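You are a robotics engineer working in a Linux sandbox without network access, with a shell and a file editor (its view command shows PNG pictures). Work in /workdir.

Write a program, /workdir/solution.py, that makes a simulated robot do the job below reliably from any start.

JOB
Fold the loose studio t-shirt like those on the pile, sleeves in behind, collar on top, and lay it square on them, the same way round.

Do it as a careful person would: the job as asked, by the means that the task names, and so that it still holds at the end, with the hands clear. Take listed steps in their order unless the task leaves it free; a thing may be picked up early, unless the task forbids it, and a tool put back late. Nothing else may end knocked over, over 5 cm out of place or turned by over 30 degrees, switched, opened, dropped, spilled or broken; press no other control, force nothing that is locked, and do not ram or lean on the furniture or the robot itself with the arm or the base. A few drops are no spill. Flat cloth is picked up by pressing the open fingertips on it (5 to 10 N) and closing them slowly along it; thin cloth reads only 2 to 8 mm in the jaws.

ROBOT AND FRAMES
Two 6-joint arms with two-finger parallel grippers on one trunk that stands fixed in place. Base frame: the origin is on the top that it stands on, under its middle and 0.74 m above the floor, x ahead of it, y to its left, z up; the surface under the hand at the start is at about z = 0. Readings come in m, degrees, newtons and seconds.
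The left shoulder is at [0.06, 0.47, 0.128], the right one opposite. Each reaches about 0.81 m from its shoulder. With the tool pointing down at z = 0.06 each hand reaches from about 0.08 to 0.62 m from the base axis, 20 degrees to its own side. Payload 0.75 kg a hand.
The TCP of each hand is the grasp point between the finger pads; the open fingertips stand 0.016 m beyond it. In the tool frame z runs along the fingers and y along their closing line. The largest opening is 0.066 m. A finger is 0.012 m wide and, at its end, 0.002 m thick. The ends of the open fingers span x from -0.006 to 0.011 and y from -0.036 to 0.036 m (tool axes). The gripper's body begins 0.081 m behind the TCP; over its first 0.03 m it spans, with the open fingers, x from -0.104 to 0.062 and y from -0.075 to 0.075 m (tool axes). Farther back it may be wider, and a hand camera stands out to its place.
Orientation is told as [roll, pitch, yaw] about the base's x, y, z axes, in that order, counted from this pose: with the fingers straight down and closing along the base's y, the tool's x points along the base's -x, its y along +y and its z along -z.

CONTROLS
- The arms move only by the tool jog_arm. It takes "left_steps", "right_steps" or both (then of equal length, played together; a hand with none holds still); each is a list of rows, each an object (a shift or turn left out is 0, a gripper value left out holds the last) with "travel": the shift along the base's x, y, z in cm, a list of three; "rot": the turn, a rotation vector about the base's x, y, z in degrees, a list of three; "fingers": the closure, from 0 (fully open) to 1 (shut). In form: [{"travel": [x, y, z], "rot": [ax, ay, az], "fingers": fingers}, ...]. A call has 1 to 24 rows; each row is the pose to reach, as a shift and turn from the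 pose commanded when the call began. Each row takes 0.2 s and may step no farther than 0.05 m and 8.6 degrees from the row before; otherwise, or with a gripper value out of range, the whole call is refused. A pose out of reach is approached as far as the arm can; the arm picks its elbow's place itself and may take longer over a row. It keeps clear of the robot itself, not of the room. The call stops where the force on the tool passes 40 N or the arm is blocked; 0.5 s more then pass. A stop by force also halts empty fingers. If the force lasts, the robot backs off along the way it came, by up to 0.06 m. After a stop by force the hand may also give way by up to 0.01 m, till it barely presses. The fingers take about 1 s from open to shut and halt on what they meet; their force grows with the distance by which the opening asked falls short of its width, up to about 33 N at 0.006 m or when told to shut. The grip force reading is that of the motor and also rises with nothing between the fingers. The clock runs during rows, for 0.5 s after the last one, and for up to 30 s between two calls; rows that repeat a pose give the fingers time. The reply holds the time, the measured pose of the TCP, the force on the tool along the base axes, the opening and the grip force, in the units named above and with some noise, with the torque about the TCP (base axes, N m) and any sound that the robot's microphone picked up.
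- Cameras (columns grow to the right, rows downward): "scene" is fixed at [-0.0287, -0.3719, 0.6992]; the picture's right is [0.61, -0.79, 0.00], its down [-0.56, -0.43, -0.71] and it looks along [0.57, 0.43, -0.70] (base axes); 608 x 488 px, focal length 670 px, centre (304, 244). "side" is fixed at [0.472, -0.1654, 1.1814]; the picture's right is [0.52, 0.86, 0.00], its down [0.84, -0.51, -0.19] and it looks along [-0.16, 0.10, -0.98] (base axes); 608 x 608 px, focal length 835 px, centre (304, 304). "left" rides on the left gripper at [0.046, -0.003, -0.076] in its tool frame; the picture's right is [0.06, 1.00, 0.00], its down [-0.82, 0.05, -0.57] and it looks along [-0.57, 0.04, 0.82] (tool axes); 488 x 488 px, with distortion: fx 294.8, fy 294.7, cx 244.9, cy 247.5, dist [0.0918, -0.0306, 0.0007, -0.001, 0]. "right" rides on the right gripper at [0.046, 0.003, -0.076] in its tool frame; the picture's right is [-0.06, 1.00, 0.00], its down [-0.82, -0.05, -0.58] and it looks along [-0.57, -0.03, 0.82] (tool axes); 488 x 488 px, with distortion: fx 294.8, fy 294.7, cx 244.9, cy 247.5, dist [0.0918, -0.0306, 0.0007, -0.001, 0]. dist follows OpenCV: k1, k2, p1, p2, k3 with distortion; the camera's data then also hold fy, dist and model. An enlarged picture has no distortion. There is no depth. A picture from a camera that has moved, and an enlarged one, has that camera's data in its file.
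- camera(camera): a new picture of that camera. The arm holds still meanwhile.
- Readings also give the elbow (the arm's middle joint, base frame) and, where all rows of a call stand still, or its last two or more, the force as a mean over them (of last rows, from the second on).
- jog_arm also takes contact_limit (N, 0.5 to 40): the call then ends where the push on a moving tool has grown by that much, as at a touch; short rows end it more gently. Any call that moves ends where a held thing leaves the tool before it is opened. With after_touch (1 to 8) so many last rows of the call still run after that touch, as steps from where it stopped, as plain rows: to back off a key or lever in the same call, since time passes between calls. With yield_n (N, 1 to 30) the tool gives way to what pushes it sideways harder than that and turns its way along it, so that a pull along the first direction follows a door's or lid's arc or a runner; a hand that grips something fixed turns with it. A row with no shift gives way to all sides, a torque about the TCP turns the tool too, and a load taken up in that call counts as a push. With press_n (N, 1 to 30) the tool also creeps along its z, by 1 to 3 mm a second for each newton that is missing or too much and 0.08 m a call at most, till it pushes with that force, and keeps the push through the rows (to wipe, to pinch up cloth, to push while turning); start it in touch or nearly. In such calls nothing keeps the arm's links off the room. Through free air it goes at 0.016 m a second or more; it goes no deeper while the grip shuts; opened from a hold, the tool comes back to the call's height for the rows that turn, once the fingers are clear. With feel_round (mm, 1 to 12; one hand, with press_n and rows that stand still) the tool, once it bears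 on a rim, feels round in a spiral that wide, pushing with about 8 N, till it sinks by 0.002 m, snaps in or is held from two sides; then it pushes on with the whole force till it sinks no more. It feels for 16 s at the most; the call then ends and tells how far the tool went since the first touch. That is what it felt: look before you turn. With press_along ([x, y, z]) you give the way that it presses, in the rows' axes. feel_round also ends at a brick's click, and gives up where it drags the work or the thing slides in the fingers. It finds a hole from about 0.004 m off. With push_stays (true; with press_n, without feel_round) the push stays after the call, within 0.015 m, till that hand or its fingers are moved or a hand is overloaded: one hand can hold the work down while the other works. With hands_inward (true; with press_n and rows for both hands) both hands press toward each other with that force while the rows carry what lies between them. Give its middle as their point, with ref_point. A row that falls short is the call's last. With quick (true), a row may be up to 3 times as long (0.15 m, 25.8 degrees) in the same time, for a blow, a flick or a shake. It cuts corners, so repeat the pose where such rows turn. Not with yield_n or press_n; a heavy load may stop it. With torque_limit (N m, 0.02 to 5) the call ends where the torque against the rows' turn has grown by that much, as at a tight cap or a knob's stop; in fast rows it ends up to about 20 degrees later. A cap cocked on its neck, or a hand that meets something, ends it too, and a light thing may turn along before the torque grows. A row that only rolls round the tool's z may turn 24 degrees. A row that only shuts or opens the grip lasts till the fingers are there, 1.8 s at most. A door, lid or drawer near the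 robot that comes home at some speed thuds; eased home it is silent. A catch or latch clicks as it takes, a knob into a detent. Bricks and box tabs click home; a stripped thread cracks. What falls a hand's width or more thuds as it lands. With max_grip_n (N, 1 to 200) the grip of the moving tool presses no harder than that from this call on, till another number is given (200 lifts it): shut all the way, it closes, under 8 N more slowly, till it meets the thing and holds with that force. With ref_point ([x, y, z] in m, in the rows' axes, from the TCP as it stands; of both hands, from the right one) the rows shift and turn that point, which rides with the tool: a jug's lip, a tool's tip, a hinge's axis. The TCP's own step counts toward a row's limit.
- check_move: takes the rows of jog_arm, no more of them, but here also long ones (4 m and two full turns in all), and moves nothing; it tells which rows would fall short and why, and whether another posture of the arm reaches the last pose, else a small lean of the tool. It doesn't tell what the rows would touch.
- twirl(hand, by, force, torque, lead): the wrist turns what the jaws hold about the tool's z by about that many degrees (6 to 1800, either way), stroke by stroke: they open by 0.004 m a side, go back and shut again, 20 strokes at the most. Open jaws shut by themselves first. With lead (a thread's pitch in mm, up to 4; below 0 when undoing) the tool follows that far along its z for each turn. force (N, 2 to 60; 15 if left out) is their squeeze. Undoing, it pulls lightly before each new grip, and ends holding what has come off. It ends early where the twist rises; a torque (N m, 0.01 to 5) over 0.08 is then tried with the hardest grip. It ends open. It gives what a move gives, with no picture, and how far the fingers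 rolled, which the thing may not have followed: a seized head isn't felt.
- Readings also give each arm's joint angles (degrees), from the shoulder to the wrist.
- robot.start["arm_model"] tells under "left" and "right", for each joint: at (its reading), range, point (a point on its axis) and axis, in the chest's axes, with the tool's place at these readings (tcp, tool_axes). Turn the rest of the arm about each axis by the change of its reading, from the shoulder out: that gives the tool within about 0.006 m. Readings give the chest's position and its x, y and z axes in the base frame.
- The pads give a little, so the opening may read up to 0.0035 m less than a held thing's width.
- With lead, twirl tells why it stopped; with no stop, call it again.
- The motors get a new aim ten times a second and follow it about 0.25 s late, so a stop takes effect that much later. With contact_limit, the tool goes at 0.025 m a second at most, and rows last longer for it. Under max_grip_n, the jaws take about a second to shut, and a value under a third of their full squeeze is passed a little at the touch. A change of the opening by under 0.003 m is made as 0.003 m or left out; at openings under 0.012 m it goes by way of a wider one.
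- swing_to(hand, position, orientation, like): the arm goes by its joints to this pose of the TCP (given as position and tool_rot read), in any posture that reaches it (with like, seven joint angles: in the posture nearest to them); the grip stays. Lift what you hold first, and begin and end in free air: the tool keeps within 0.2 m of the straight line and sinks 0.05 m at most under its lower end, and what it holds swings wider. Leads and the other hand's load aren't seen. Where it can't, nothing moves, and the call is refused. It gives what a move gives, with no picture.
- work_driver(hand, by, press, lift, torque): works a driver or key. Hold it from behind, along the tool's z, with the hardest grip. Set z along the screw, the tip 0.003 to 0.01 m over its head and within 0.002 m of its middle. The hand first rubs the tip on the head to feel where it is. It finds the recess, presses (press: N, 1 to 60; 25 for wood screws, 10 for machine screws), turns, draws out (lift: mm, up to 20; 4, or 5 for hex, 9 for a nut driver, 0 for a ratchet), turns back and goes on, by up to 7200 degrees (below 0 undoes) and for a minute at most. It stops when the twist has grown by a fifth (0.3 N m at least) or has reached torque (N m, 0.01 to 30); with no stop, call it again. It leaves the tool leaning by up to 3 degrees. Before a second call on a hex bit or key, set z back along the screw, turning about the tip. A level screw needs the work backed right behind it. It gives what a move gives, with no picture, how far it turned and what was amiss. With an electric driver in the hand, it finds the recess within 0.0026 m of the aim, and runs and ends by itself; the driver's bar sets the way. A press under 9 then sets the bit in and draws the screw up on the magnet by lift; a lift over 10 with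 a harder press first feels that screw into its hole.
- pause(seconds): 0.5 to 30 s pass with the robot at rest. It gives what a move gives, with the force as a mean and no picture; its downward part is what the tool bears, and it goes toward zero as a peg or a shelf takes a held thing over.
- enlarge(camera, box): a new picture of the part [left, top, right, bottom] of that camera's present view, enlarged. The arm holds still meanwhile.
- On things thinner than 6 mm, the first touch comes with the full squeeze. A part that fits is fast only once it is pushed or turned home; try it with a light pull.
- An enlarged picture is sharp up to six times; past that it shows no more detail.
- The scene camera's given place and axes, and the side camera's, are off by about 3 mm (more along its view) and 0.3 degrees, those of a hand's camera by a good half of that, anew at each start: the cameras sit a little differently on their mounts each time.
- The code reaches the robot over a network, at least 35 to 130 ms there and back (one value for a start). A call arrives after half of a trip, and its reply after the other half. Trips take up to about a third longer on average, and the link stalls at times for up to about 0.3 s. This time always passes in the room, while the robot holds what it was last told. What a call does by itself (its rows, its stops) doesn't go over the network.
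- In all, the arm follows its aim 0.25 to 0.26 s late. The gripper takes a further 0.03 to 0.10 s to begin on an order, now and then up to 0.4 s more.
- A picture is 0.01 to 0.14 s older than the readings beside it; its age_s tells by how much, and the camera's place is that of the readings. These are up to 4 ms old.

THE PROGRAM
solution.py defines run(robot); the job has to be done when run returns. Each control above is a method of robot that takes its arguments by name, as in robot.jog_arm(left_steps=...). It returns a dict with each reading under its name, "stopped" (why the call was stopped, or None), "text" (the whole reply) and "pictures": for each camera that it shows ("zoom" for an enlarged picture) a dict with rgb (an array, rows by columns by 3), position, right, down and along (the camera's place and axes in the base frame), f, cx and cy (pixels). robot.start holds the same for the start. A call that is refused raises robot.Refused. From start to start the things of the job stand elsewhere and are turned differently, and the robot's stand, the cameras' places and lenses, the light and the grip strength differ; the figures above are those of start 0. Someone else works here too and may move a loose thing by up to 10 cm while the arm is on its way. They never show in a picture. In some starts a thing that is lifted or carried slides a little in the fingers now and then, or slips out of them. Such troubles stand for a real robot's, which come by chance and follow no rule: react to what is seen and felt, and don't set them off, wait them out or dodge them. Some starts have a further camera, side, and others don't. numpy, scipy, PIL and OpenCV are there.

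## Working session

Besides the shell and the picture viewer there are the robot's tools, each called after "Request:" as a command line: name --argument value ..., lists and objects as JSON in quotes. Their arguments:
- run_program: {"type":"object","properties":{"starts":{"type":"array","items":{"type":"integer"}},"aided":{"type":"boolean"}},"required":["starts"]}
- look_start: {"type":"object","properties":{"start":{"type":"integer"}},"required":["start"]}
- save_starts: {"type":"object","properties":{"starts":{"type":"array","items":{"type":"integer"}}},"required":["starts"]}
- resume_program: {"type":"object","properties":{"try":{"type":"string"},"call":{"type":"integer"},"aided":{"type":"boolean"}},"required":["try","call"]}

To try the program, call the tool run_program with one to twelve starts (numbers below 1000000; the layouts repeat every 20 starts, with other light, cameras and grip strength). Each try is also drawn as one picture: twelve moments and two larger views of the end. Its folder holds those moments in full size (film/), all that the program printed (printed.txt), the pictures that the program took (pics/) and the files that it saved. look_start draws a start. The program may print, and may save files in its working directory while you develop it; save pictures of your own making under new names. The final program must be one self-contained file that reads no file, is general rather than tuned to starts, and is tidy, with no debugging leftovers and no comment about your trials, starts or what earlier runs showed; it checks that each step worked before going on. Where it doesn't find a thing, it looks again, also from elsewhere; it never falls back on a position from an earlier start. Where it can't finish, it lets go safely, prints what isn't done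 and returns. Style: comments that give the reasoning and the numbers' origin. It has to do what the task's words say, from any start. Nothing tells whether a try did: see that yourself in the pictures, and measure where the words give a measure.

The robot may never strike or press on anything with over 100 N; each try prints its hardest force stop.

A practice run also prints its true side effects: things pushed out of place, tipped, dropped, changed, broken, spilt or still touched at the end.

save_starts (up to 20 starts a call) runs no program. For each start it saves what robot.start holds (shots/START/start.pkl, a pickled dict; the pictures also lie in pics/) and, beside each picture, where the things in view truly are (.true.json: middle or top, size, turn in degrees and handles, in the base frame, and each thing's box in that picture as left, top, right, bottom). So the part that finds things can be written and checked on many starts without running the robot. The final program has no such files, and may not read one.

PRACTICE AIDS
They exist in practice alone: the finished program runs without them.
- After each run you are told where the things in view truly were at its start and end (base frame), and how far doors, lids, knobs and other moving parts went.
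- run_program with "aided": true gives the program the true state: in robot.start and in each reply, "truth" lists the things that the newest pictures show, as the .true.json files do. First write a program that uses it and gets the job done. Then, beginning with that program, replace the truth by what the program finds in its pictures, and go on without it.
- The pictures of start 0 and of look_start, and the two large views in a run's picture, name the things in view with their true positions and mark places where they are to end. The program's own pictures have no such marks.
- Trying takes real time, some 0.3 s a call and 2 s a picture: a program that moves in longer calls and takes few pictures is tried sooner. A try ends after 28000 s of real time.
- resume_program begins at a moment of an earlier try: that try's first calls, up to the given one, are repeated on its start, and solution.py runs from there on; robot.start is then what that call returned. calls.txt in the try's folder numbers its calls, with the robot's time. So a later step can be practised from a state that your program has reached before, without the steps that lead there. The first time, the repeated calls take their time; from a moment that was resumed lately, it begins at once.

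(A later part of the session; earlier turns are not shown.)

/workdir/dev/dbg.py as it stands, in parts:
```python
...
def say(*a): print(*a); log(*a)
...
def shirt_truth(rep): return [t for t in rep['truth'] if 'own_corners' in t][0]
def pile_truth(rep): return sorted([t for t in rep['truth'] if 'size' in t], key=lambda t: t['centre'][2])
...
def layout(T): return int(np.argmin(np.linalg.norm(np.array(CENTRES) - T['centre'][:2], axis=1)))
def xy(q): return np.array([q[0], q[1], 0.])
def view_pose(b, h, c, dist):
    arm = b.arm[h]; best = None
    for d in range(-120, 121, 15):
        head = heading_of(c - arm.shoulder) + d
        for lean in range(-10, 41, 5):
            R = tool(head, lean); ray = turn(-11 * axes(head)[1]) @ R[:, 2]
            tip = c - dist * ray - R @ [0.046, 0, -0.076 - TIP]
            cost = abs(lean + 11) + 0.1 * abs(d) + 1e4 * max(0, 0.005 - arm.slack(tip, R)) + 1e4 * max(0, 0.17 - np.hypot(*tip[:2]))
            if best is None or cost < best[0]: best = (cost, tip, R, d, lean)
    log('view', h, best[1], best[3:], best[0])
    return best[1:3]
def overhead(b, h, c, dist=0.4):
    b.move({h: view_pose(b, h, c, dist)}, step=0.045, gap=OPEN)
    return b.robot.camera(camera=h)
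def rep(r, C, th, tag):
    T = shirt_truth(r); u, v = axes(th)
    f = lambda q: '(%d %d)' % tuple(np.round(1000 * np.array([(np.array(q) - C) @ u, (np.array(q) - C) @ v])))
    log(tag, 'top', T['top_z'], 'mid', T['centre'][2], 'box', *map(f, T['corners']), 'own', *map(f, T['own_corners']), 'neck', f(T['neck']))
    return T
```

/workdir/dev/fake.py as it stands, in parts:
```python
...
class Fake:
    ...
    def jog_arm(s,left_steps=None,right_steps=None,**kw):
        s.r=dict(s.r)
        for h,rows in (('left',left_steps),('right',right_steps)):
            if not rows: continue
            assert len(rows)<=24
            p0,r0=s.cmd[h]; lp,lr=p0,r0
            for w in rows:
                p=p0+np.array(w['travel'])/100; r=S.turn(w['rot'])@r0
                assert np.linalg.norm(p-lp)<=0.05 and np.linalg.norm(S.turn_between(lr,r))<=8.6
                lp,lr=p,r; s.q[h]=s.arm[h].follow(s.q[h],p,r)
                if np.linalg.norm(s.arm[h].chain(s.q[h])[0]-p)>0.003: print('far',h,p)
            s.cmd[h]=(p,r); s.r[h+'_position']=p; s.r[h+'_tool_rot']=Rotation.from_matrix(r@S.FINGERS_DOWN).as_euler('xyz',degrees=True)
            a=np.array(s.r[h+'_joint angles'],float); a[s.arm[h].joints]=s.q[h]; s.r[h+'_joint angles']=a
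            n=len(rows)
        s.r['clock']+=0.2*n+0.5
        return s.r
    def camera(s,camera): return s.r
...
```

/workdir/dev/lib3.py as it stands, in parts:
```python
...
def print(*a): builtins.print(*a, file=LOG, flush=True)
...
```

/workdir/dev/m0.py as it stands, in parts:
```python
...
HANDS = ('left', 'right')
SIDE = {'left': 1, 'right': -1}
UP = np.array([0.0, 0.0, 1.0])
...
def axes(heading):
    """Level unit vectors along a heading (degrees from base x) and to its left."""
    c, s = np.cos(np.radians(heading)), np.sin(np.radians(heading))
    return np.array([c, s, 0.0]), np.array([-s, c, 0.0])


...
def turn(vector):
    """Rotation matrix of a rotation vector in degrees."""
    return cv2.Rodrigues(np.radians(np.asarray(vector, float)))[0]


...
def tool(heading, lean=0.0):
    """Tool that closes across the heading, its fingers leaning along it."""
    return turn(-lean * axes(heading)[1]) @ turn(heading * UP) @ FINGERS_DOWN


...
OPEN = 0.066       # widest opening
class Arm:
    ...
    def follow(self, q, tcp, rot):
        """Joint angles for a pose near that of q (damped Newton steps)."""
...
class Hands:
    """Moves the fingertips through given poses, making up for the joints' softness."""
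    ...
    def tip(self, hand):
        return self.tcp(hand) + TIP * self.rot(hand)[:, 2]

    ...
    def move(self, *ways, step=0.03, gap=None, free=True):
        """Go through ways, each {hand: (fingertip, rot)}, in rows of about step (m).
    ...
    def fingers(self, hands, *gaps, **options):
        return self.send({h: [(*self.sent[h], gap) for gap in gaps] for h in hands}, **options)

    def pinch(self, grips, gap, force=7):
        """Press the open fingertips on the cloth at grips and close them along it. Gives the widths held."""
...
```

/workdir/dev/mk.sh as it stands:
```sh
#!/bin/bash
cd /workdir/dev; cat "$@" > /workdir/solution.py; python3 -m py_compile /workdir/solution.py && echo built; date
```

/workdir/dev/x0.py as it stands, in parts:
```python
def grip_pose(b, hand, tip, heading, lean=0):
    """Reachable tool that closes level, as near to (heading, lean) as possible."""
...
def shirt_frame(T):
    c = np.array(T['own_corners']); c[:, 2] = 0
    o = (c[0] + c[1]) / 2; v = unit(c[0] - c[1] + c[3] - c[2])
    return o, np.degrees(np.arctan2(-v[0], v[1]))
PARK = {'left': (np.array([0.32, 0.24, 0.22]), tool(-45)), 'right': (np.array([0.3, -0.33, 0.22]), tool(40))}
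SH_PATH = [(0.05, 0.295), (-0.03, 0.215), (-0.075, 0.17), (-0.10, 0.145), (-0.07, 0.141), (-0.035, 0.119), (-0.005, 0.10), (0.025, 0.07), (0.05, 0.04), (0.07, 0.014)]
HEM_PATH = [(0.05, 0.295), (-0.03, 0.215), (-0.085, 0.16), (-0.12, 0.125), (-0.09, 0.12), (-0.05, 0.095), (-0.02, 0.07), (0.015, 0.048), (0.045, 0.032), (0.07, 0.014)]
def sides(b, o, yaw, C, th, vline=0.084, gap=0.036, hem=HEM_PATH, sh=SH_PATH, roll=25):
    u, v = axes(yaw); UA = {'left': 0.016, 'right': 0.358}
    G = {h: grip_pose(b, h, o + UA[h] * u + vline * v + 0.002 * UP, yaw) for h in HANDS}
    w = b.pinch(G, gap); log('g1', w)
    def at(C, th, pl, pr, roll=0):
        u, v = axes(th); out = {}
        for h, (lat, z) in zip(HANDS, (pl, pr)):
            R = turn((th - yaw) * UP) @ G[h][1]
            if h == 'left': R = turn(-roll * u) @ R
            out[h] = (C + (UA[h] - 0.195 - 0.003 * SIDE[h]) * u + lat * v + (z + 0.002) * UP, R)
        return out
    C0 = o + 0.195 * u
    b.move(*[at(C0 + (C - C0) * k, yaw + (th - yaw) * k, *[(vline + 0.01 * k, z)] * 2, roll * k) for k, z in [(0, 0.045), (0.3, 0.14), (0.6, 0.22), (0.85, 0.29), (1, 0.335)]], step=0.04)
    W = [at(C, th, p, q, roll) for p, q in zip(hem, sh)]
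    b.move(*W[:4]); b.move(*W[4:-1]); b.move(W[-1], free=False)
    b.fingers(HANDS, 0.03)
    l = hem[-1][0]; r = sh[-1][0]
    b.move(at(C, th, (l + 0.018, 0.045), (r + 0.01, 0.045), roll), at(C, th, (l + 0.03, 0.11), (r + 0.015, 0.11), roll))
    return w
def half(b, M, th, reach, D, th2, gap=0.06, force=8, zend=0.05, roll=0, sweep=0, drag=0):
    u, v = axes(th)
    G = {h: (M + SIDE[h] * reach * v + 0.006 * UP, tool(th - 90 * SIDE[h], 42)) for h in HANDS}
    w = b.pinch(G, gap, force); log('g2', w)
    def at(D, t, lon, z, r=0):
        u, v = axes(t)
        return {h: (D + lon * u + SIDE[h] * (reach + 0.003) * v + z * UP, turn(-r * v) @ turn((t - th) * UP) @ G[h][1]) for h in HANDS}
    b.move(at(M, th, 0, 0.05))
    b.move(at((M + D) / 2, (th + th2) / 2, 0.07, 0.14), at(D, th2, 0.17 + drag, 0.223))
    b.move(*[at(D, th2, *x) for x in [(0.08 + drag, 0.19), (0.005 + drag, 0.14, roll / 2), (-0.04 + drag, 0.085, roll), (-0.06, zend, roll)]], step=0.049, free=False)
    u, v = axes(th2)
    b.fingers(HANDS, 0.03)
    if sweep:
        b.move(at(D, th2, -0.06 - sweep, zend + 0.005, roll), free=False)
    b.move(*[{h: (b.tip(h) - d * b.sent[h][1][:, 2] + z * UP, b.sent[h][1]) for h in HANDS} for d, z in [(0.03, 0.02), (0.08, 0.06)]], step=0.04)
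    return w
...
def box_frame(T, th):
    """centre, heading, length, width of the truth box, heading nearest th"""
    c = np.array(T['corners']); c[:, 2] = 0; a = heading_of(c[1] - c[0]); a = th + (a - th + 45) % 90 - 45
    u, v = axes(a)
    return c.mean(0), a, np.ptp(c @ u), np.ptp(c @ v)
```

View /workdir/view/m.png

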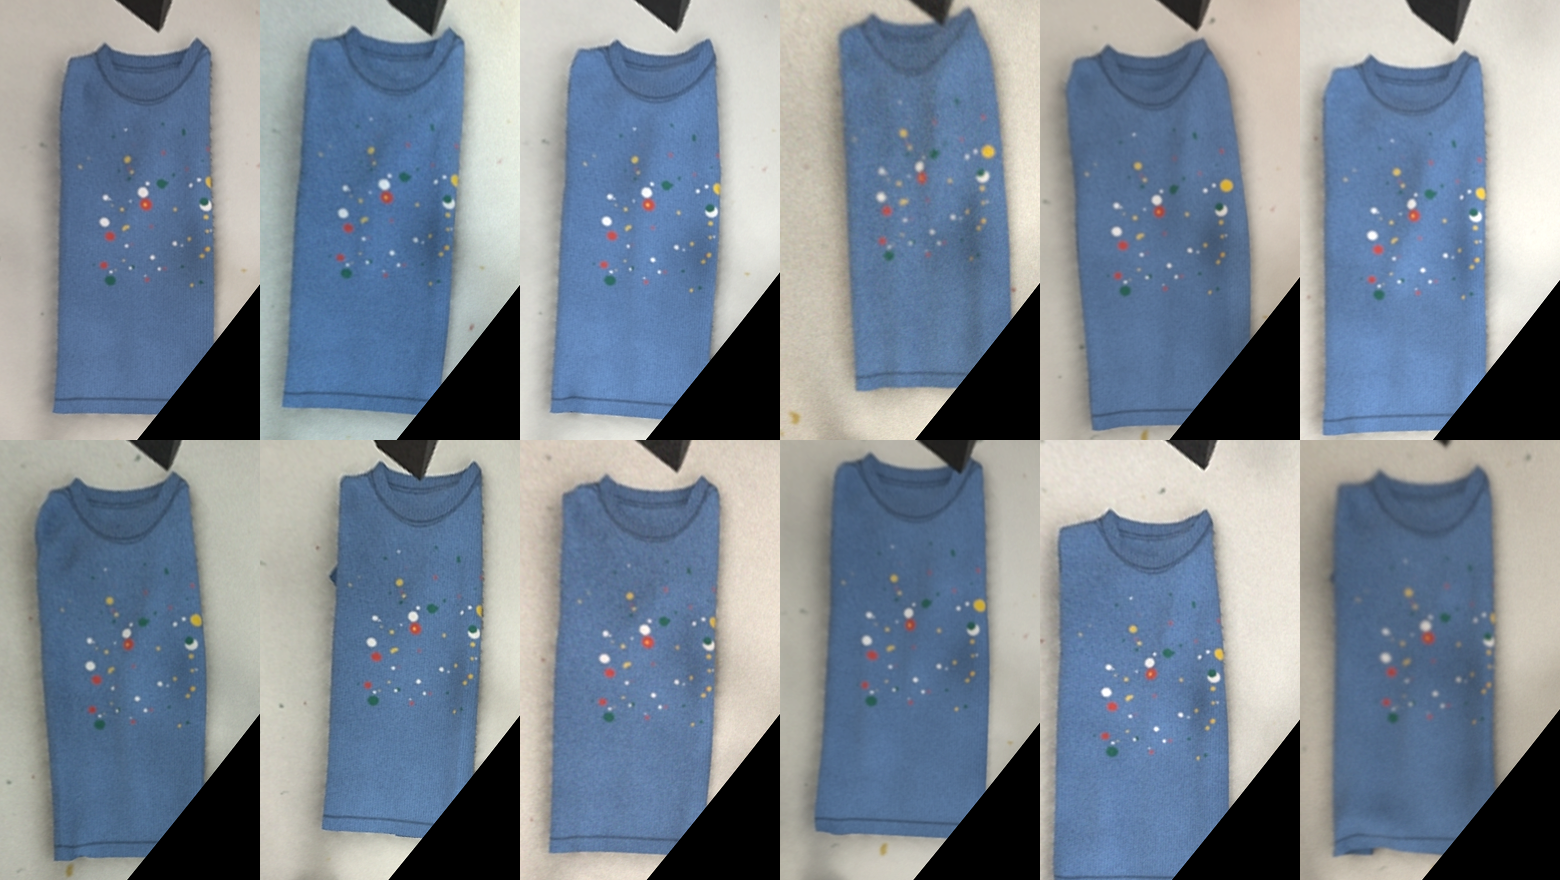

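```bash
cd /workdir/dev; python3 - <<'EOF'
s=open('dbg.py').read()
s=s.replace("ray = turn(-11 * axes(head)[1])","ray = turn(-16 * axes(head)[1])").replace("abs(lean + 11)","abs(lean + 16)").replace("range(-120, 121, 15)","range(-90, 91, 15)").replace("range(-10, 41, 5)","range(-25, 41, 5)")
open('dbg.py','w').write(s)
s=open('x0.py').read()
s=s.replace("def half(b, M, th, reach, D, th2, gap=0.06, force=8, zend=0.05, roll=0, sweep=0, drag=0):","def cross(h, th, flip): return tool(th + 90 * SIDE[h], -flip) if flip else tool(th - 90 * SIDE[h], 42)\ndef half(b, M, th, reach, D, th2, gap=0.06, force=8, zend=0.05, roll=0, sweep=0, drag=0, flip=0):")
s=s.replace("+ 0.006 * UP, tool(th - 90 * SIDE[h], 42)) for h in HANDS}\n    w =","+ 0.006 * UP, cross(h, th, flip)) for h in HANDS}\n    b.move({h: (M + SIDE[h] * 0.17 * v + 0.16 * UP, G[h][1]) for h in HANDS}, step=0.045, gap=gap)\n    w =")
s=s.replace("b.move(*[{h: (b.tip(h) - d * b.sent[h][1][:, 2] + z * UP, b.sent[h][1]) for h in HANDS} for d, z in [(0.03, 0.02), (0.08, 0.06)]], step=0.04)","b.move(*[{h: (b.tip(h) - d * b.sent[h][1][:, 2] + z * UP + SIDE[h] * e * v, b.sent[h][1]) for h in HANDS} for d, z, e in [(0.025, 0.02, 0), (0.04, 0.07, 0.08)]], step=0.04)")
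s=s.replace("[(vline + 0.01 * k, z)] * 2","[(vline + (hem[0][0] + 0.048 - vline) * k, z)] * 2")
s+='''
def pat1(b, h, c, th, z0, spots, z=0.012):
    u, v = axes(th); R = grip_pose(b, h, c + z0 * UP, th)[1]
    W = []
    for lon, lat in spots:
        p = c + lon * u + lat * v + z0 * UP
        W += [{h: (p + dz * UP, R)} for dz in (0.06, z, z, 0.06)]
    b.move(W[0], step=0.045, gap=0.05); b.move(*W[1:], step=0.025)
'''
open('x0.py','w').write(s)
EOF
cat > e13.py <<'EOF'
def run(robot):
    b = Hands(robot)
    T = shirt_truth(robot.start); k = layout(T)
    V = {'g': dict(zend=0.045, roll=40, sweep=0.03, flip=18), 'h': dict(zend=0.045, roll=25, sweep=0.04, flip=18, drag=0.02), 'd': dict(zend=0.045, sweep=0.055, flip=18)}
    var, tz = {1: ('g', 0.11), 19: ('h', 0.11), 13: ('d', 0.11), 11: ('g', 0.11), 16: ('h', 0.11), 8: ('d', 0.11),
           15: ('g', 0.125), 17: ('h', 0.125), 2: ('d', 0.125), 4: ('g', 0.125), 6: ('h', 0.125), 12: ('g', 0.125)}[k]
    say(var + str(tz))
    o, yaw = shirt_frame(T)
    C = np.array([0.33, -0.075, 0]); th = 0
    shift = lambda P: [(l - 0.032 * np.clip((9 - i) / 5.5, 0, 1), z) for i, (l, z) in enumerate(P)]
    w1 = sides(b, o, yaw, C, th, vline=0.084, hem=shift(HEM_PATH), sh=shift(SH_PATH), roll=15)
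    b.move({'left': PARK['left']}, step=0.045, gap=OPEN)
    r = overhead(b, 'right', C, 0.48); T = rep(r, C, th, 'strip')
    pt = (pile_truth(r) or pile_truth(robot.start))[-1]; P = xy(pt['centre']); pth = (pt['yaw'] + 90 + 90) % 180 - 90
    c, th, L, W = box_frame(T, th); u, v = axes(th); N = xy(T['neck'])
    say('strip W %.3f L %.3f top %.3f' % (W, L, T['top_z']), *w1.values())
    b.move({'right': (np.array([0.3, -0.3, 0.2]), tool(0))}, step=0.045)
    M = c + ((N - c) @ u - 0.194) * u
    D = np.array([0.32, -0.05, 0]); th2 = np.clip(pth, -10, 20)
    w2 = half(b, M, th, min(W / 2, 0.088) - 0.021, D, th2, **V[var])
    b.move({'left': PARK['left'], 'right': PARK['right']}, step=0.045, gap=OPEN)
    T = rep(overhead(b, 'right', D), D, th2, 'packet')
    c, th, L, W = box_frame(T, th2); u, v = axes(th)
    say('packet W %.3f L %.3f top %.3f mid %.3f' % (W, L, T['top_z'], T['centre'][2]), *w2.values())
    h = 'left'; pu, pv = axes(pth)
    b.move({'right': (np.array([0.36, -0.25, 0.2]), tool(85, 45))}, step=0.045)
    G = (c + (W / 2 - 0.012) * v + 0.006 * UP, tool(th)); w = b.pinch({h: G}, 0.056)
    R = turn((pth - th) * UP) @ G[1]
    b.move({h: (G[0] + 0.06 * UP + 0.01 * v, G[1])}, {h: (P - 0.14 * pv + tz * UP, R)})
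    robot.camera(camera='right')
    b.move({h: (P - 0.01 * pv + tz * UP, R)}, {h: (P + 0.05 * pv + 0.085 * UP, R)}, {h: (P + 0.07 * pv + 0.06 * UP, R)}, free=False)
    b.fingers([h], 0.04)
    b.move({h: (P + 0.1 * pv + 0.065 * UP, R)}, {h: (P + 0.1 * pv + 0.12 * UP, R)})
    for tag in ('placed', 'patted'):
        r = overhead(b, 'left', P + 0.04 * UP, 0.36); T = rep(r, P, pth, tag)
        c, th, L, W = box_frame(T, pth); pt = pile_truth(r)[-1]; P1 = xy(pt['centre'])
        say(tag + ' W %.3f L %.3f top %.3f du %.3f dv %.3f dth %.0f pile moved %.3f' % (W, L, T['top_z'], (c - P1) @ pu, (c - P1) @ pv, th - pth, np.linalg.norm(P1 - P)), w[h])
        if tag == 'placed': pat1(b, h, c, th, 0.041, [(0.04, 0.04), (-0.01, 0.04), (-0.06, 0.04), (-0.06, -0.04), (-0.01, -0.04), (0.04, -0.04)])
EOF
./mk.sh m0.py dbg.py x0.py e13.py; cat >> fake.py <<'EOF'
EOF
python3 - <<'EOF'
s=open('/workdir/dev/fake.py').read()
s=s.replace("lp,lr=p,r; s.q[h]=s.arm[h].follow(s.q[h],p,r)","lp,lr=p,r; q0=s.q[h]; s.q[h]=q=s.arm[h].follow(s.q[h],p,r)\n                if abs(q-q0).max()>22 or abs(q[5])>168 or abs(q[3])>168 or abs(q[4])<10 or q[1]<-4: print('joint',h,round(s.r['clock']),p.round(3),q.round())")
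open('/workdir/dev/fake.py','w').write(s)
EOF
for s in 1 6 4 15 11; do python3 fake.py $s | grep "joint\|far" | head -8; grep -h "view left" /tmp/fk/log.txt | head -1; done
```

```text
built
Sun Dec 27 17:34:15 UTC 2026
joint right 20 [ 0.294 -0.163  0.301] [56. -5. 83. -6. 85. 10.]
joint right 20 [ 0.267 -0.187  0.322] [55. -8. 82. -3. 93.  5.]
joint right 20 [ 0.24  -0.211  0.344] [ 55. -11.  80.   0. 101.  -0.]
joint right 22 [ 0.249 -0.223  0.322] [ 53. -13.  86.  -0.  98.   5.]
joint right 22 [ 0.257 -0.236  0.304] [ 50. -13.  90.  -0.  96.  10.]
joint right 22 [ 0.266 -0.248  0.285] [ 47. -14.  94.  -0.  94.  16.]
joint right 22 [ 0.275 -0.26   0.267] [ 45. -14.  97.  -0.  92.  21.]
joint right 22 [ 0.285 -0.271  0.245] [ 42. -13. 101.  -0.  89.  26.]
view left [0.2402 0.2077 0.2992] (-75, -15) 8.5
joint right 19 [ 0.265 -0.186  0.321] [55. -8. 82. -1. 94.  5.]
joint right 19 [ 0.238 -0.21   0.343] [ 56. -11.  81.  -0. 101.  -0.]
joint right 22 [ 0.248 -0.223  0.321] [ 53. -13.  86.  -0.  98.   5.]
joint right 22 [ 0.257 -0.236  0.303] [ 50. -13.  90.  -0.  96.  10.]
joint right 22 [ 0.266 -0.248  0.285] [ 47. -14.  94.  -0.  94.  16.]
joint right 22 [ 0.275 -0.26   0.266] [ 45. -14.  98.  -0.  92.  21.]
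joint right 22 [ 0.285 -0.271  0.244] [ 42. -13. 101.  -0.  89.  26.]
joint right 22 [ 0.296 -0.281  0.219] [ 39. -12. 105.  -0.  86.  31.]
view left [0.2738 0.319  0.2605] (-90, 20) 45.0
joint right 20 [ 0.265 -0.185  0.324] [55. -7. 81. -1. 94.  5.]
joint right 20 [ 0.238 -0.209  0.346] [ 56. -11.  79.  -0. 101.   0.]
joint right 22 [ 0.248 -0.223  0.324] [ 53. -12.  85.  -0.  98.   5.]
joint right 22 [ 0.257 -0.235  0.305] [ 50. -13.  90.  -0.  96.  10.]
joint right 22 [ 0.266 -0.247  0.287] [ 47. -14.  94.  -0.  94.  16.]
joint right 22 [ 0.275 -0.26   0.268] [ 45. -14.  97.  -0.  92.  21.]
joint right 22 [ 0.285 -0.271  0.246] [ 42. -13. 101.  -0.  89.  26.]
joint right 22 [ 0.296 -0.281  0.22 ] [ 39. -12. 104.  -0.  86.  31.]
view left [0.1562 0.1539 0.2992] (-75, -15) 8.5
joint right 19 [ 0.266 -0.185  0.324] [55. -8. 81. -2. 94.  5.]
joint right 19 [ 0.238 -0.209  0.346] [ 56. -11.  79.  -0. 101.  -0.]
joint right 22 [ 0.248 -0.223  0.324] [ 53. -12.  85.  -0.  98.   5.]
joint right 22 [ 0.257 -0.235  0.305] [ 50. -13.  90.  -0.  96.  10.]
joint right 22 [ 0.266 -0.247  0.287] [ 47. -14.  94.  -0.  94.  16.]
joint right 22 [ 0.275 -0.26   0.268] [ 45. -14.  97.  -0.  92.  21.]
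joint right 22 [ 0.285 -0.271  0.246] [ 42. -13. 101.  -0.  89.  26.]
joint right 22 [ 0.296 -0.281  0.22 ] [ 39. -12. 104.  -0.  86.  31.]
view left [0.3533 0.3388 0.2992] (-75, -15) 8.5
joint left 18 [0.267 0.184 0.2  ] [ 53.  -4. 101.   1.  78.  21.]
joint left 18 [0.292 0.214 0.209] [47. -4. 98.  1. 83.  9.]
joint right 20 [ 0.267 -0.186  0.324] [55. -8. 81. -2. 94.  5.]
joint right 20 [ 0.239 -0.209  0.347] [ 56. -11.  79.   0. 101.  -0.]
joint right 22 [ 0.248 -0.222  0.324] [ 53. -12.  85.  -0.  98.   5.]
joint right 22 [ 0.257 -0.235  0.305] [ 50. -13.  90.  -0.  96.  10.]
joint right 22 [ 0.266 -0.247  0.287] [ 47. -14.  94.  -0.  94.  16.]
joint right 22 [ 0.275 -0.259  0.268] [ 45. -14.  97.  -0.  92.  21.]
view left [0.3185 0.2172 0.2992] (-75, -15) 8.5
```

Request:
run_program --starts '[1,19,13,11,16,8,15,17,2,4,6,12]' --aided true

```text
start 1: the program ran to its end; ended at 106 s after 48 calls; force stops 0; side effects: none; picture: runs/014_start1/film.png
truly, at the start (base frame, m): blue studio t-shirt middle [0.427, -0.1, 0.002], its own corners (two of the hem, then the upper outer ends) [[0.212, 0.036, 0.002], [0.233, -0.264, 0.003], [0.544, -0.322, 0.003], [0.512, 0.137, 0.003]], the middle of its top edge [0.607, -0.087, 0.002], 100% lying open; folded blue t-shirt middle [0.249, 0.219, 0.03], turned -107.0 degrees; folded blue t-shirt middle [0.249, 0.21, 0.01], turned -110.0 degrees
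truly, at the end (base frame, m): blue studio t-shirt middle [0.228, 0.216, 0.057], its own corners (two of the hem, then the upper outer ends) [[0.299, 0.295, 0.045], [0.267, 0.182, 0.044], [0.255, 0.213, 0.047], [0.274, 0.236, 0.044]], the middle of its top edge [0.318, 0.19, 0.042], 26% lying open; folded blue t-shirt middle [0.249, 0.219, 0.03], turned -107.0 degrees; folded blue t-shirt middle [0.249, 0.21, 0.01], turned -110.0 degrees
g0.11
strip W 0.161 L 0.378 top 0.022 0.0048 0.0051
NOTE 54.4 None ['right hand out of reach, approached as far as the arm can: row 7 (row 7: joint 6 at its end (1 is at the shoulder); short by 0.003 m and 1.0 degrees
NOTE 57.2 None ['right hand out of reach, approached as far as the arm can: row 1 (row 1: joint 6 at its end (1 is at the shoulder); short by 0.027 m and 4.0 degrees
packet W 0.188 L 0.140 top 0.085 mid 0.025 0.0077 0.0066
placed W 0.188 L 0.142 top 0.114 du -0.006 dv -0.005 dth 1 pile moved 0.000 0.0075
patted W 0.189 L 0.139 top 0.094 du -0.006 dv -0.007 dth 2 pile moved 0.000 0.0075

start 19: the program ran to its end; ended at 96 s after 48 calls; force stops 0; side effects: none; picture: runs/014_start19/film.png
truly, at the start (base frame, m): blue studio t-shirt middle [0.433, -0.141, 0.002], its own corners (two of the hem, then the upper outer ends) [[0.216, -0.007, 0.002], [0.241, -0.307, 0.002], [0.552, -0.362, 0.003], [0.515, 0.097, 0.003]], the middle of its top edge [0.612, -0.126, 0.002], 100% lying open; folded blue t-shirt middle [0.299, 0.262, 0.03], turned -84.0 degrees; folded blue t-shirt middle [0.306, 0.259, 0.01], turned -87.0 degrees
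truly, at the end (base frame, m): blue studio t-shirt middle [0.299, 0.257, 0.052], its own corners (two of the hem, then the upper outer ends) [[0.358, 0.337, 0.048], [0.357, 0.213, 0.047], [0.326, 0.249, 0.046], [0.34, 0.265, 0.046]], the middle of its top edge [0.401, 0.293, 0.034], 31% lying open; folded blue t-shirt middle [0.297, 0.279, 0.03], turned -85.0 degrees; folded blue t-shirt middle [0.305, 0.265, 0.01], turned -87.0 degrees
h0.11
strip W 0.157 L 0.377 top 0.021 0.0034 0.0029
NOTE 45.4 None ['left hand out of reach, approached as far as the arm can: row 7 (row 7: joint 6 at its end (1 is at the shoulder); short by 0.007 m and 1.0 degrees)
NOTE 47.6 None ['left hand out of reach, approached as far as the arm can: row 1 (row 1: joint 6 at its end (1 is at the shoulder); short by 0.013 m and 1.0 degrees)
packet W 0.185 L 0.190 top 0.072 mid 0.019 0.0074 0.0063
placed W 0.191 L 0.202 top 0.092 du 0.001 dv -0.019 dth 20 pile moved 0.017 0.0058
patted W 0.189 L 0.209 top 0.077 du -0.000 dv -0.018 dth 20 pile moved 0.017 0.0058

start 13: the program ran to its end; ended at 101 s after 48 calls; force stops 0; side effects: none; picture: runs/014_start13/film.png
truly, at the start (base frame, m): blue studio t-shirt middle [0.398, -0.153, 0.002], its own corners (two of the hem, then the upper outer ends) [[0.187, -0.01, 0.002], [0.199, -0.311, 0.002], [0.507, -0.379, 0.003], [0.49, 0.081, 0.003]], the middle of its top edge [0.578, -0.146, 0.002], 100% lying open; folded blue t-shirt middle [0.223, 0.242, 0.03], turned -113.0 degrees; folded blue t-shirt middle [0.222, 0.233, 0.01], turned -116.0 degrees
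truly, at the end (base frame, m): blue studio t-shirt middle [0.202, 0.237, 0.047], its own corners (two of the hem, then the upper outer ends) [[0.299, 0.285, 0.05], [0.232, 0.152, 0.033], [0.231, 0.172, 0.052], [0.239, 0.222, 0.046]], the middle of its top edge [0.315, 0.206, 0.041], 34% lying open; folded blue t-shirt middle [0.233, 0.264, 0.03], turned -118.0 degrees; folded blue t-shirt middle [0.226, 0.244, 0.01], turned -118.0 degrees
d0.11
strip W 0.164 L 0.392 top 0.026 0.004 0.004
packet W 0.172 L 0.185 top 0.052 mid 0.017 0.0076 0.0054
placed W 0.186 L 0.176 top 0.080 du -0.009 dv -0.029 dth 2 pile moved 0.024 0.008
patted W 0.183 L 0.174 top 0.074 du -0.010 dv -0.030 dth 6 pile moved 0.024 0.008

start 11: the program ran to its end; ended at 106 s after 48 calls; force stops 0; side effects: none; picture: runs/014_start11/film.png
truly, at the start (base frame, m): blue studio t-shirt middle [0.427, -0.15, 0.002], its own corners (two of the hem, then the upper outer ends) [[0.212, -0.014, 0.002], [0.233, -0.314, 0.003], [0.544, -0.372, 0.003], [0.512, 0.087, 0.003]], the middle of its top edge [0.607, -0.137, 0.002], 100% lying open; folded blue t-shirt middle [0.325, 0.23, 0.03], turned -65.0 degrees; folded blue t-shirt middle [0.332, 0.229, 0.01], turned -67.0 degrees
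truly, at the end (base frame, m): blue studio t-shirt middle [0.353, 0.162, 0.038], its own corners (two of the hem, then the upper outer ends) [[0.318, 0.106, 0.002], [0.457, 0.066, 0.001], [0.331, 0.114, 0.014], [0.315, 0.238, 0.042]], the middle of its top edge [0.409, 0.251, 0.042], 34% lying open; folded blue t-shirt middle [0.323, 0.233, 0.03], turned -64.0 degrees; folded blue t-shirt middle [0.33, 0.231, 0.01], turned -67.0 degrees
g0.11
strip W 0.176 L 0.383 top 0.021 0.0035 0.0038
NOTE 53.3 None ['left hand out of reach, approached as far as the arm can: row 6 (row 6: joint 6 at its end (1 is at the shoulder); short by 0.033 m and 6.0 degrees)
NOTE 55.2 None ['left hand out of reach, approached as far as the arm can: row 1 (row 1: joint 6 at its end (1 is at the shoulder); short by 0.021 m and 4.0 degrees)
packet W 0.196 L 0.152 top 0.095 mid 0.027 0.0074 0.0066
placed W 0.240 L 0.211 top 0.086 du 0.005 dv -0.055 dth -36 pile moved 0.004 0.0066
patted W 0.241 L 0.210 top 0.083 du 0.005 dv -0.056 dth -35 pile moved 0.004 0.0066

start 16: the program ran to its end; ended at 112 s after 48 calls; force stops 0; side effects: none; picture: runs/014_start16/film.png
truly, at the start (base frame, m): blue studio t-shirt middle [0.35, -0.132, 0.002], its own corners (two of the hem, then the upper outer ends) [[0.133, 0.002, 0.002], [0.158, -0.298, 0.002], [0.469, -0.353, 0.003], [0.432, 0.106, 0.003]], the middle of its top edge [0.529, -0.117, 0.002], 100% lying open; folded blue t-shirt middle [0.325, 0.286, 0.03], turned -68.0 degrees; folded blue t-shirt middle [0.332, 0.287, 0.01], turned -70.0 degrees
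truly, at the end (base frame, m): blue studio t-shirt middle [0.297, 0.293, 0.057], its own corners (two of the hem, then the upper outer ends) [[0.314, 0.386, 0.046], [0.357, 0.257, 0.046], [0.322, 0.271, 0.047], [0.334, 0.313, 0.042]], the middle of its top edge [0.398, 0.316, 0.042], 28% lying open; folded blue t-shirt middle [0.325, 0.286, 0.03], turned -68.0 degrees; folded blue t-shirt middle [0.332, 0.287, 0.01], turned -70.0 degrees
h0.11
strip W 0.163 L 0.383 top 0.023 0.0036 0.0048
NOTE 45.4 stopped in row 4 (right hand): the held thing left the tool; the commanded pose is now the measured one []
NOTE 57.7 None ['left hand out of reach, approached as far as the arm can: row 7 (row 7: joint 6 at its end (1 is at the shoulder); short by 0.019 m and 3.0 degrees)
NOTE 60.9 None ['left hand out of reach, approached as far as the arm can: row 1 (row 1: joint 6 at its end (1 is at the shoulder); short by 0.022 m and 2.0 degrees)
packet W 0.173 L 0.152 top 0.080 mid 0.024 0.006 0.0067
placed W 0.155 L 0.179 top 0.115 du -0.002 dv 0.010 dth 12 pile moved 0.000 0.0079
patted W 0.177 L 0.187 top 0.101 du -0.017 dv 0.007 dth 10 pile moved 0.000 0.0079

start 8: the program ran to its end; ended at 109 s after 48 calls; force stops 0; side effects: none; picture: runs/014_start8/film.png
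truly, at the start (base frame, m): blue studio t-shirt middle [0.369, -0.095, 0.002], its own corners (two of the hem, then the upper outer ends) [[0.148, 0.03, 0.002], [0.183, -0.269, 0.002], [0.496, -0.312, 0.003], [0.442, 0.145, 0.003]], the middle of its top edge [0.548, -0.074, 0.002], 100% lying open; folded blue t-shirt middle [0.274, 0.321, 0.03], turned -95.0 degrees; folded blue t-shirt middle [0.279, 0.314, 0.01], turned -97.0 degrees
truly, at the end (base frame, m): blue studio t-shirt middle [0.259, 0.323, 0.052], its own corners (two of the hem, then the upper outer ends) [[0.327, 0.414, 0.04], [0.31, 0.264, 0.045], [0.312, 0.321, 0.045], [0.299, 0.319, 0.05]], the middle of its top edge [0.378, 0.315, 0.041], 35% lying open; folded blue t-shirt middle [0.275, 0.329, 0.03], turned -96.0 degrees; folded blue t-shirt middle [0.279, 0.316, 0.01], turned -98.0 degrees
d0.11
strip W 0.156 L 0.395 top 0.023 0.0048 0.0048
NOTE 43.4 stopped in row 4 (left hand): the held thing left the tool; the commanded pose is now the measured one []
packet W 0.161 L 0.205 top 0.050 mid 0.016 0.0074 0.0064
placed W 0.190 L 0.189 top 0.087 du -0.011 dv -0.008 dth 5 pile moved 0.008 0.0064
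patted W 0.184 L 0.184 top 0.077 du -0.009 dv -0.010 dth 1 pile moved 0.008 0.0064

start 15: the program ran to its end; ended at 103 s after 48 calls; force stops 0; side effects: none; picture: runs/014_start15/film.png
truly, at the start (base frame, m): blue studio t-shirt middle [0.349, -0.095, 0.002], its own corners (two of the hem, then the upper outer ends) [[0.143, 0.054, 0.002], [0.145, -0.247, 0.002], [0.452, -0.324, 0.003], [0.448, 0.136, 0.003]], the middle of its top edge [0.529, -0.093, 0.002], 100% lying open; folded blue t-shirt middle [0.355, 0.353, 0.03], turned -117.0 degrees; folded blue t-shirt middle [0.352, 0.344, 0.01], turned -119.0 degrees
truly, at the end (base frame, m): blue studio t-shirt middle [0.338, 0.37, 0.055], its own corners (two of the hem, then the upper outer ends) [[0.419, 0.398, 0.046], [0.322, 0.295, 0.045], [0.336, 0.353, 0.046], [0.398, 0.37, 0.042]], the middle of its top edge [0.421, 0.309, 0.042], 31% lying open; folded blue t-shirt middle [0.355, 0.353, 0.03], turned -117.0 degrees; folded blue t-shirt middle [0.352, 0.344, 0.01], turned -119.0 degrees
g0.125
strip W 0.158 L 0.383 top 0.021 0.0044 0.0048
NOTE 56.0 None ['right hand out of reach, approached as far as the arm can: row 7 (row 7: joint 6 at its end (1 is at the shoulder); short by 0.003 m and 1.0 degrees
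NOTE 58.6 None ['right hand out of reach, approached as far as the arm can: row 1 (row 1: joint 6 at its end (1 is at the shoulder); short by 0.028 m and 4.0 degrees
packet W 0.175 L 0.162 top 0.062 mid 0.021 0.0066 0.0077
placed W 0.170 L 0.169 top 0.110 du -0.007 dv 0.013 dth 4 pile moved 0.000 0.0077
patted W 0.173 L 0.174 top 0.097 du -0.009 dv 0.011 dth 4 pile moved 0.000 0.0077

start 17: the program ran to its end; ended at 104 s after 48 calls; force stops 0; side effects: none; picture: runs/014_start17/film.png
truly, at the start (base frame, m): blue studio t-shirt middle [0.423, -0.089, 0.002], its own corners (two of the hem, then the upper outer ends) [[0.201, 0.035, 0.002], [0.237, -0.263, 0.002], [0.551, -0.306, 0.003], [0.495, 0.151, 0.003]], the middle of its top edge [0.602, -0.068, 0.002], 100% lying open; folded blue t-shirt middle [0.307, 0.305, 0.03], turned -94.0 degrees; folded blue t-shirt middle [0.312, 0.298, 0.01], turned -96.0 degrees
truly, at the end (base frame, m): blue studio t-shirt middle [0.287, 0.317, 0.052], its own corners (two of the hem, then the upper outer ends) [[0.348, 0.394, 0.031], [0.348, 0.262, 0.046], [0.311, 0.309, 0.046], [0.335, 0.3, 0.046]], the middle of its top edge [0.401, 0.307, 0.042], 34% lying open; folded blue t-shirt middle [0.307, 0.305, 0.03], turned -94.0 degrees; folded blue t-shirt middle [0.312, 0.298, 0.01], turned -96.0 degrees
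h0.125
strip W 0.170 L 0.393 top 0.026 0.0055 0.0046
NOTE 54.7 None ['right hand out of reach, approached as far as the arm can: row 8 (row 8: joint 6 at its end (1 is at the shoulder); short by 0.012 m and 1.0 degrees
NOTE 58.2 None ['right hand out of reach, approached as far as the arm can: row 1 (row 1: joint 6 at its end (1 is at the shoulder); short by 0.019 m and 1.0 degrees
packet W 0.166 L 0.209 top 0.059 mid 0.017 0.0072 0.0079
placed W 0.173 L 0.179 top 0.097 du -0.007 dv 0.008 dth 3 pile moved 0.000 0.0084
patted W 0.170 L 0.191 top 0.079 du -0.012 dv 0.010 dth 5 pile moved 0.000 0.0084

start 2: the program ran to its end; ended at 109 s after 48 calls; force stops 0; side effects: none; picture: runs/014_start2/film.png
truly, at the start (base frame, m): blue studio t-shirt middle [0.302, -0.11, 0.002], its own corners (two of the hem, then the upper outer ends) [[0.106, 0.053, 0.002], [0.088, -0.248, 0.002], [0.388, -0.346, 0.003], [0.417, 0.113, 0.003]], the middle of its top edge [0.482, -0.121, 0.002], 100% lying open; folded blue t-shirt middle [0.308, 0.332, 0.03], turned -111.0 degrees; folded blue t-shirt middle [0.307, 0.323, 0.01], turned -113.0 degrees
truly, at the end (base frame, m): blue studio t-shirt middle [0.297, 0.337, 0.052], its own corners (two of the hem, then the upper outer ends) [[0.376, 0.416, 0.027], [0.354, 0.274, 0.045], [0.328, 0.316, 0.045], [0.349, 0.309, 0.056]], the middle of its top edge [0.405, 0.316, 0.042], 32% lying open; folded blue t-shirt middle [0.308, 0.332, 0.03], turned -111.0 degrees; folded blue t-shirt middle [0.307, 0.323, 0.01], turned -113.0 degrees
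d0.125
strip W 0.162 L 0.383 top 0.020 0.0045 0.0045
packet W 0.178 L 0.188 top 0.055 mid 0.015 0.0073 0.0065
placed W 0.196 L 0.174 top 0.087 du -0.009 dv -0.003 dth 8 pile moved 0.000 0.0077
patted W 0.195 L 0.175 top 0.075 du -0.010 dv -0.004 dth 9 pile moved 0.000 0.0077

start 4: the program ran to its end; ended at 118 s after 48 calls; force stops 0; side effects: none; picture: runs/014_start4/film.png
truly, at the start (base frame, m): blue studio t-shirt middle [0.379, -0.144, 0.002], its own corners (two of the hem, then the upper outer ends) [[0.163, -0.008, 0.002], [0.185, -0.309, 0.002], [0.496, -0.366, 0.003], [0.463, 0.093, 0.003]], the middle of its top edge [0.558, -0.13, 0.002], 100% lying open; folded blue t-shirt middle [0.168, 0.162, 0.03], turned -70.0 degrees; folded blue t-shirt middle [0.175, 0.161, 0.01], turned -73.0 degrees
truly, at the end (base frame, m): blue studio t-shirt middle [0.201, 0.105, 0.043], its own corners (two of the hem, then the upper outer ends) [[0.178, 0.068, 0.015], [0.254, 0.041, 0.004], [0.219, 0.022, 0.007], [0.171, 0.15, 0.042]], the middle of its top edge [0.238, 0.166, 0.042], 31% lying open; folded blue t-shirt middle [0.168, 0.162, 0.03], turned -70.0 degrees; folded blue t-shirt middle [0.175, 0.161, 0.01], turned -73.0 degrees
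g0.125
strip W 0.165 L 0.391 top 0.027 0.005 0.0029
NOTE 63.1 None ['left hand out of reach, approached as far as the arm can: row 6 (row 6: joint 6 at its end (1 is at the shoulder); short by 0.032 m and 6.0 degrees)
NOTE 65.3 None ['left hand out of reach, approached as far as the arm can: row 1 (row 1: joint 6 at its end (1 is at the shoulder); short by 0.022 m and 4.0 degrees)
packet W 0.171 L 0.110 top 0.104 mid 0.028 0.0076 0.0072
placed W 0.234 L 0.167 top 0.088 du 0.013 dv -0.046 dth -29 pile moved 0.000 0.004
patted W 0.234 L 0.167 top 0.080 du 0.013 dv -0.046 dth -29 pile moved 0.000 0.004

start 6: the program ran to its end; ended at 111 s after 48 calls; force stops 0; side effects: none; picture: runs/014_start6/film.png
truly, at the start (base frame, m): blue studio t-shirt middle [0.32, -0.099, 0.002], its own corners (two of the hem, then the upper outer ends) [[0.107, 0.04, 0.002], [0.124, -0.261, 0.003], [0.434, -0.323, 0.003], [0.407, 0.137, 0.003]], the middle of its top edge [0.5, -0.088, 0.002], 100% lying open; folded blue t-shirt middle [0.148, 0.265, 0.03], turned -81.0 degrees; folded blue t-shirt middle [0.155, 0.263, 0.01], turned -84.0 degrees
truly, at the end (base frame, m): blue studio t-shirt middle [0.144, 0.26, 0.05], its own corners (two of the hem, then the upper outer ends) [[0.193, 0.338, 0.049], [0.221, 0.21, 0.045], [0.186, 0.264, 0.046], [0.192, 0.286, 0.047]], the middle of its top edge [0.255, 0.274, 0.034], 34% lying open; folded blue t-shirt middle [0.145, 0.285, 0.03], turned -83.0 degrees; folded blue t-shirt middle [0.154, 0.272, 0.01], turned -85.0 degrees
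h0.125
strip W 0.155 L 0.383 top 0.024 0.0048 0.0027
NOTE 54.4 None ['left hand out of reach, approached as far as the arm can: row 8 (row 8: joint 6 at its end (1 is at the shoulder); short by 0.025 m and 3.0 degrees)
NOTE 56.2 None ['left hand out of reach, approached as far as the arm can: row 1 (row 1: joint 6 at its end (1 is at the shoulder); short by 0.02 m and 1.0 degrees)'
packet W 0.182 L 0.202 top 0.063 mid 0.017 0.0082 0.0068
NOTE 85.7 None ["left hand out of reach, approached as far as the arm can: row 1 (row 1: the arm would meet the robot's body; short by 0.009 m and 2.0 degrees)"]
placed W 0.196 L 0.193 top 0.081 du -0.002 dv -0.020 dth 9 pile moved 0.020 0.0071
patted W 0.188 L 0.197 top 0.078 du -0.002 dv -0.018 dth 10 pile moved 0.020 0.0071

start 12: the program ran to its end; ended at 104 s after 48 calls; force stops 0; side effects: none; picture: runs/014_start12/film.png
truly, at the start (base frame, m): blue studio t-shirt middle [0.37, -0.194, 0.002], its own corners (two of the hem, then the upper outer ends) [[0.149, -0.068, 0.002], [0.183, -0.368, 0.002], [0.496, -0.411, 0.003], [0.444, 0.046, 0.003]], the middle of its top edge [0.549, -0.174, 0.002], 100% lying open; folded blue t-shirt middle [0.264, 0.213, 0.03], turned -59.0 degrees; folded blue t-shirt middle [0.271, 0.21, 0.01], turned -62.0 degrees
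truly, at the end (base frame, m): blue studio t-shirt middle [0.29, 0.155, 0.041], its own corners (two of the hem, then the upper outer ends) [[0.318, 0.15, 0.022], [0.333, 0.106, 0.006], [0.273, 0.083, 0.009], [0.243, 0.192, 0.042]], the middle of its top edge [0.297, 0.257, 0.042], 26% lying open; folded blue t-shirt middle [0.26, 0.219, 0.03], turned -58.0 degrees; folded blue t-shirt middle [0.268, 0.214, 0.01], turned -61.0 degrees
g0.125
strip W 0.173 L 0.381 top 0.022 0.0036 0.0046
NOTE 54.8 None ['left hand out of reach, approached as far as the arm can: row 6 (row 6: joint 6 at its end (1 is at the shoulder); short by 0.033 m and 6.0 degrees)
NOTE 56.7 None ['left hand out of reach, approached as far as the arm can: row 1 (row 1: joint 6 at its end (1 is at the shoulder); short by 0.022 m and 4.0 degrees)
packet W 0.203 L 0.143 top 0.069 mid 0.022 0.0062 0.0068
placed W 0.274 L 0.120 top 0.096 du -0.016 dv -0.042 dth -22 pile moved 0.007 0.0062
patted W 0.275 L 0.115 top 0.085 du -0.016 dv -0.044 dth -21 pile moved 0.007 0.0062
```

```bash
cd /workdir; sed -i 's/q\[1\]<-4/q[1]<-15/' dev/fake.py; for s in 1 19 13 11 16 8 15 17 2 4 6 12; do echo -n "$s "; grep -h "^strip top" runs/014_start$s/log.txt | cut -c27-; done; python3 dev/cmp.py 014 1,19,13,11,16,8,15,17,2,4,6,12 0.15 right:1:0.33,-0.05,0.02 left:1:P
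```

```text
1 box (171 90) (-194 84) (-192 -77) (186 -71) own (-194 40) (-189 -8) (98 68) (109 -40) neck (187 3)
19 box (182 74) (-191 84) (-195 -73) (182 -74) own (-190 32) (-190 -12) (96 54) (110 -51) neck (185 1)
13 box (177 90) (-192 87) (-191 -77) (201 -41) own (-192 40) (-187 -21) (89 59) (112 -39) neck (187 8)
11 box (174 78) (-199 83) (-198 -93) (182 -63) own (-197 29) (-198 -48) (77 53) (106 -54) neck (181 4)
16 box (174 86) (-191 75) (-193 -88) (189 -62) own (-191 22) (-192 -41) (84 52) (116 -48) neck (186 4)
8 box (173 82) (-196 92) (-199 -64) (195 -50) own (-197 47) (-195 5) (85 73) (104 -35) neck (181 -1)
15 box (172 90) (-192 83) (-196 -75) (187 -66) own (-188 28) (-191 -7) (89 67) (115 -36) neck (186 1)
17 box (181 82) (-190 77) (-190 -93) (202 -53) own (-187 22) (-189 -39) (91 44) (114 -56) neck (188 -2)
2 ox (180 93) (-189 89) (-188 -73) (195 -56) own (-187 39) (-184 -9) (92 72) (115 -37) neck (191 11)
4 box (182 76) (-186 79) (-189 -86) (202 -54) own (-185 28) (-187 -32) (103 46) (115 -54) neck (191 -3)
6 box (172 78) (-192 77) (-199 -78) (184 -77) own (-189 30) (-195 -11) (86 64) (114 -39) neck (184 -10)
12 box (183 75) (-190 84) (-186 -89) (187 -84) own (-194 40) (-184 -32) (109 46) (107 -54) neck (192 2)
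```

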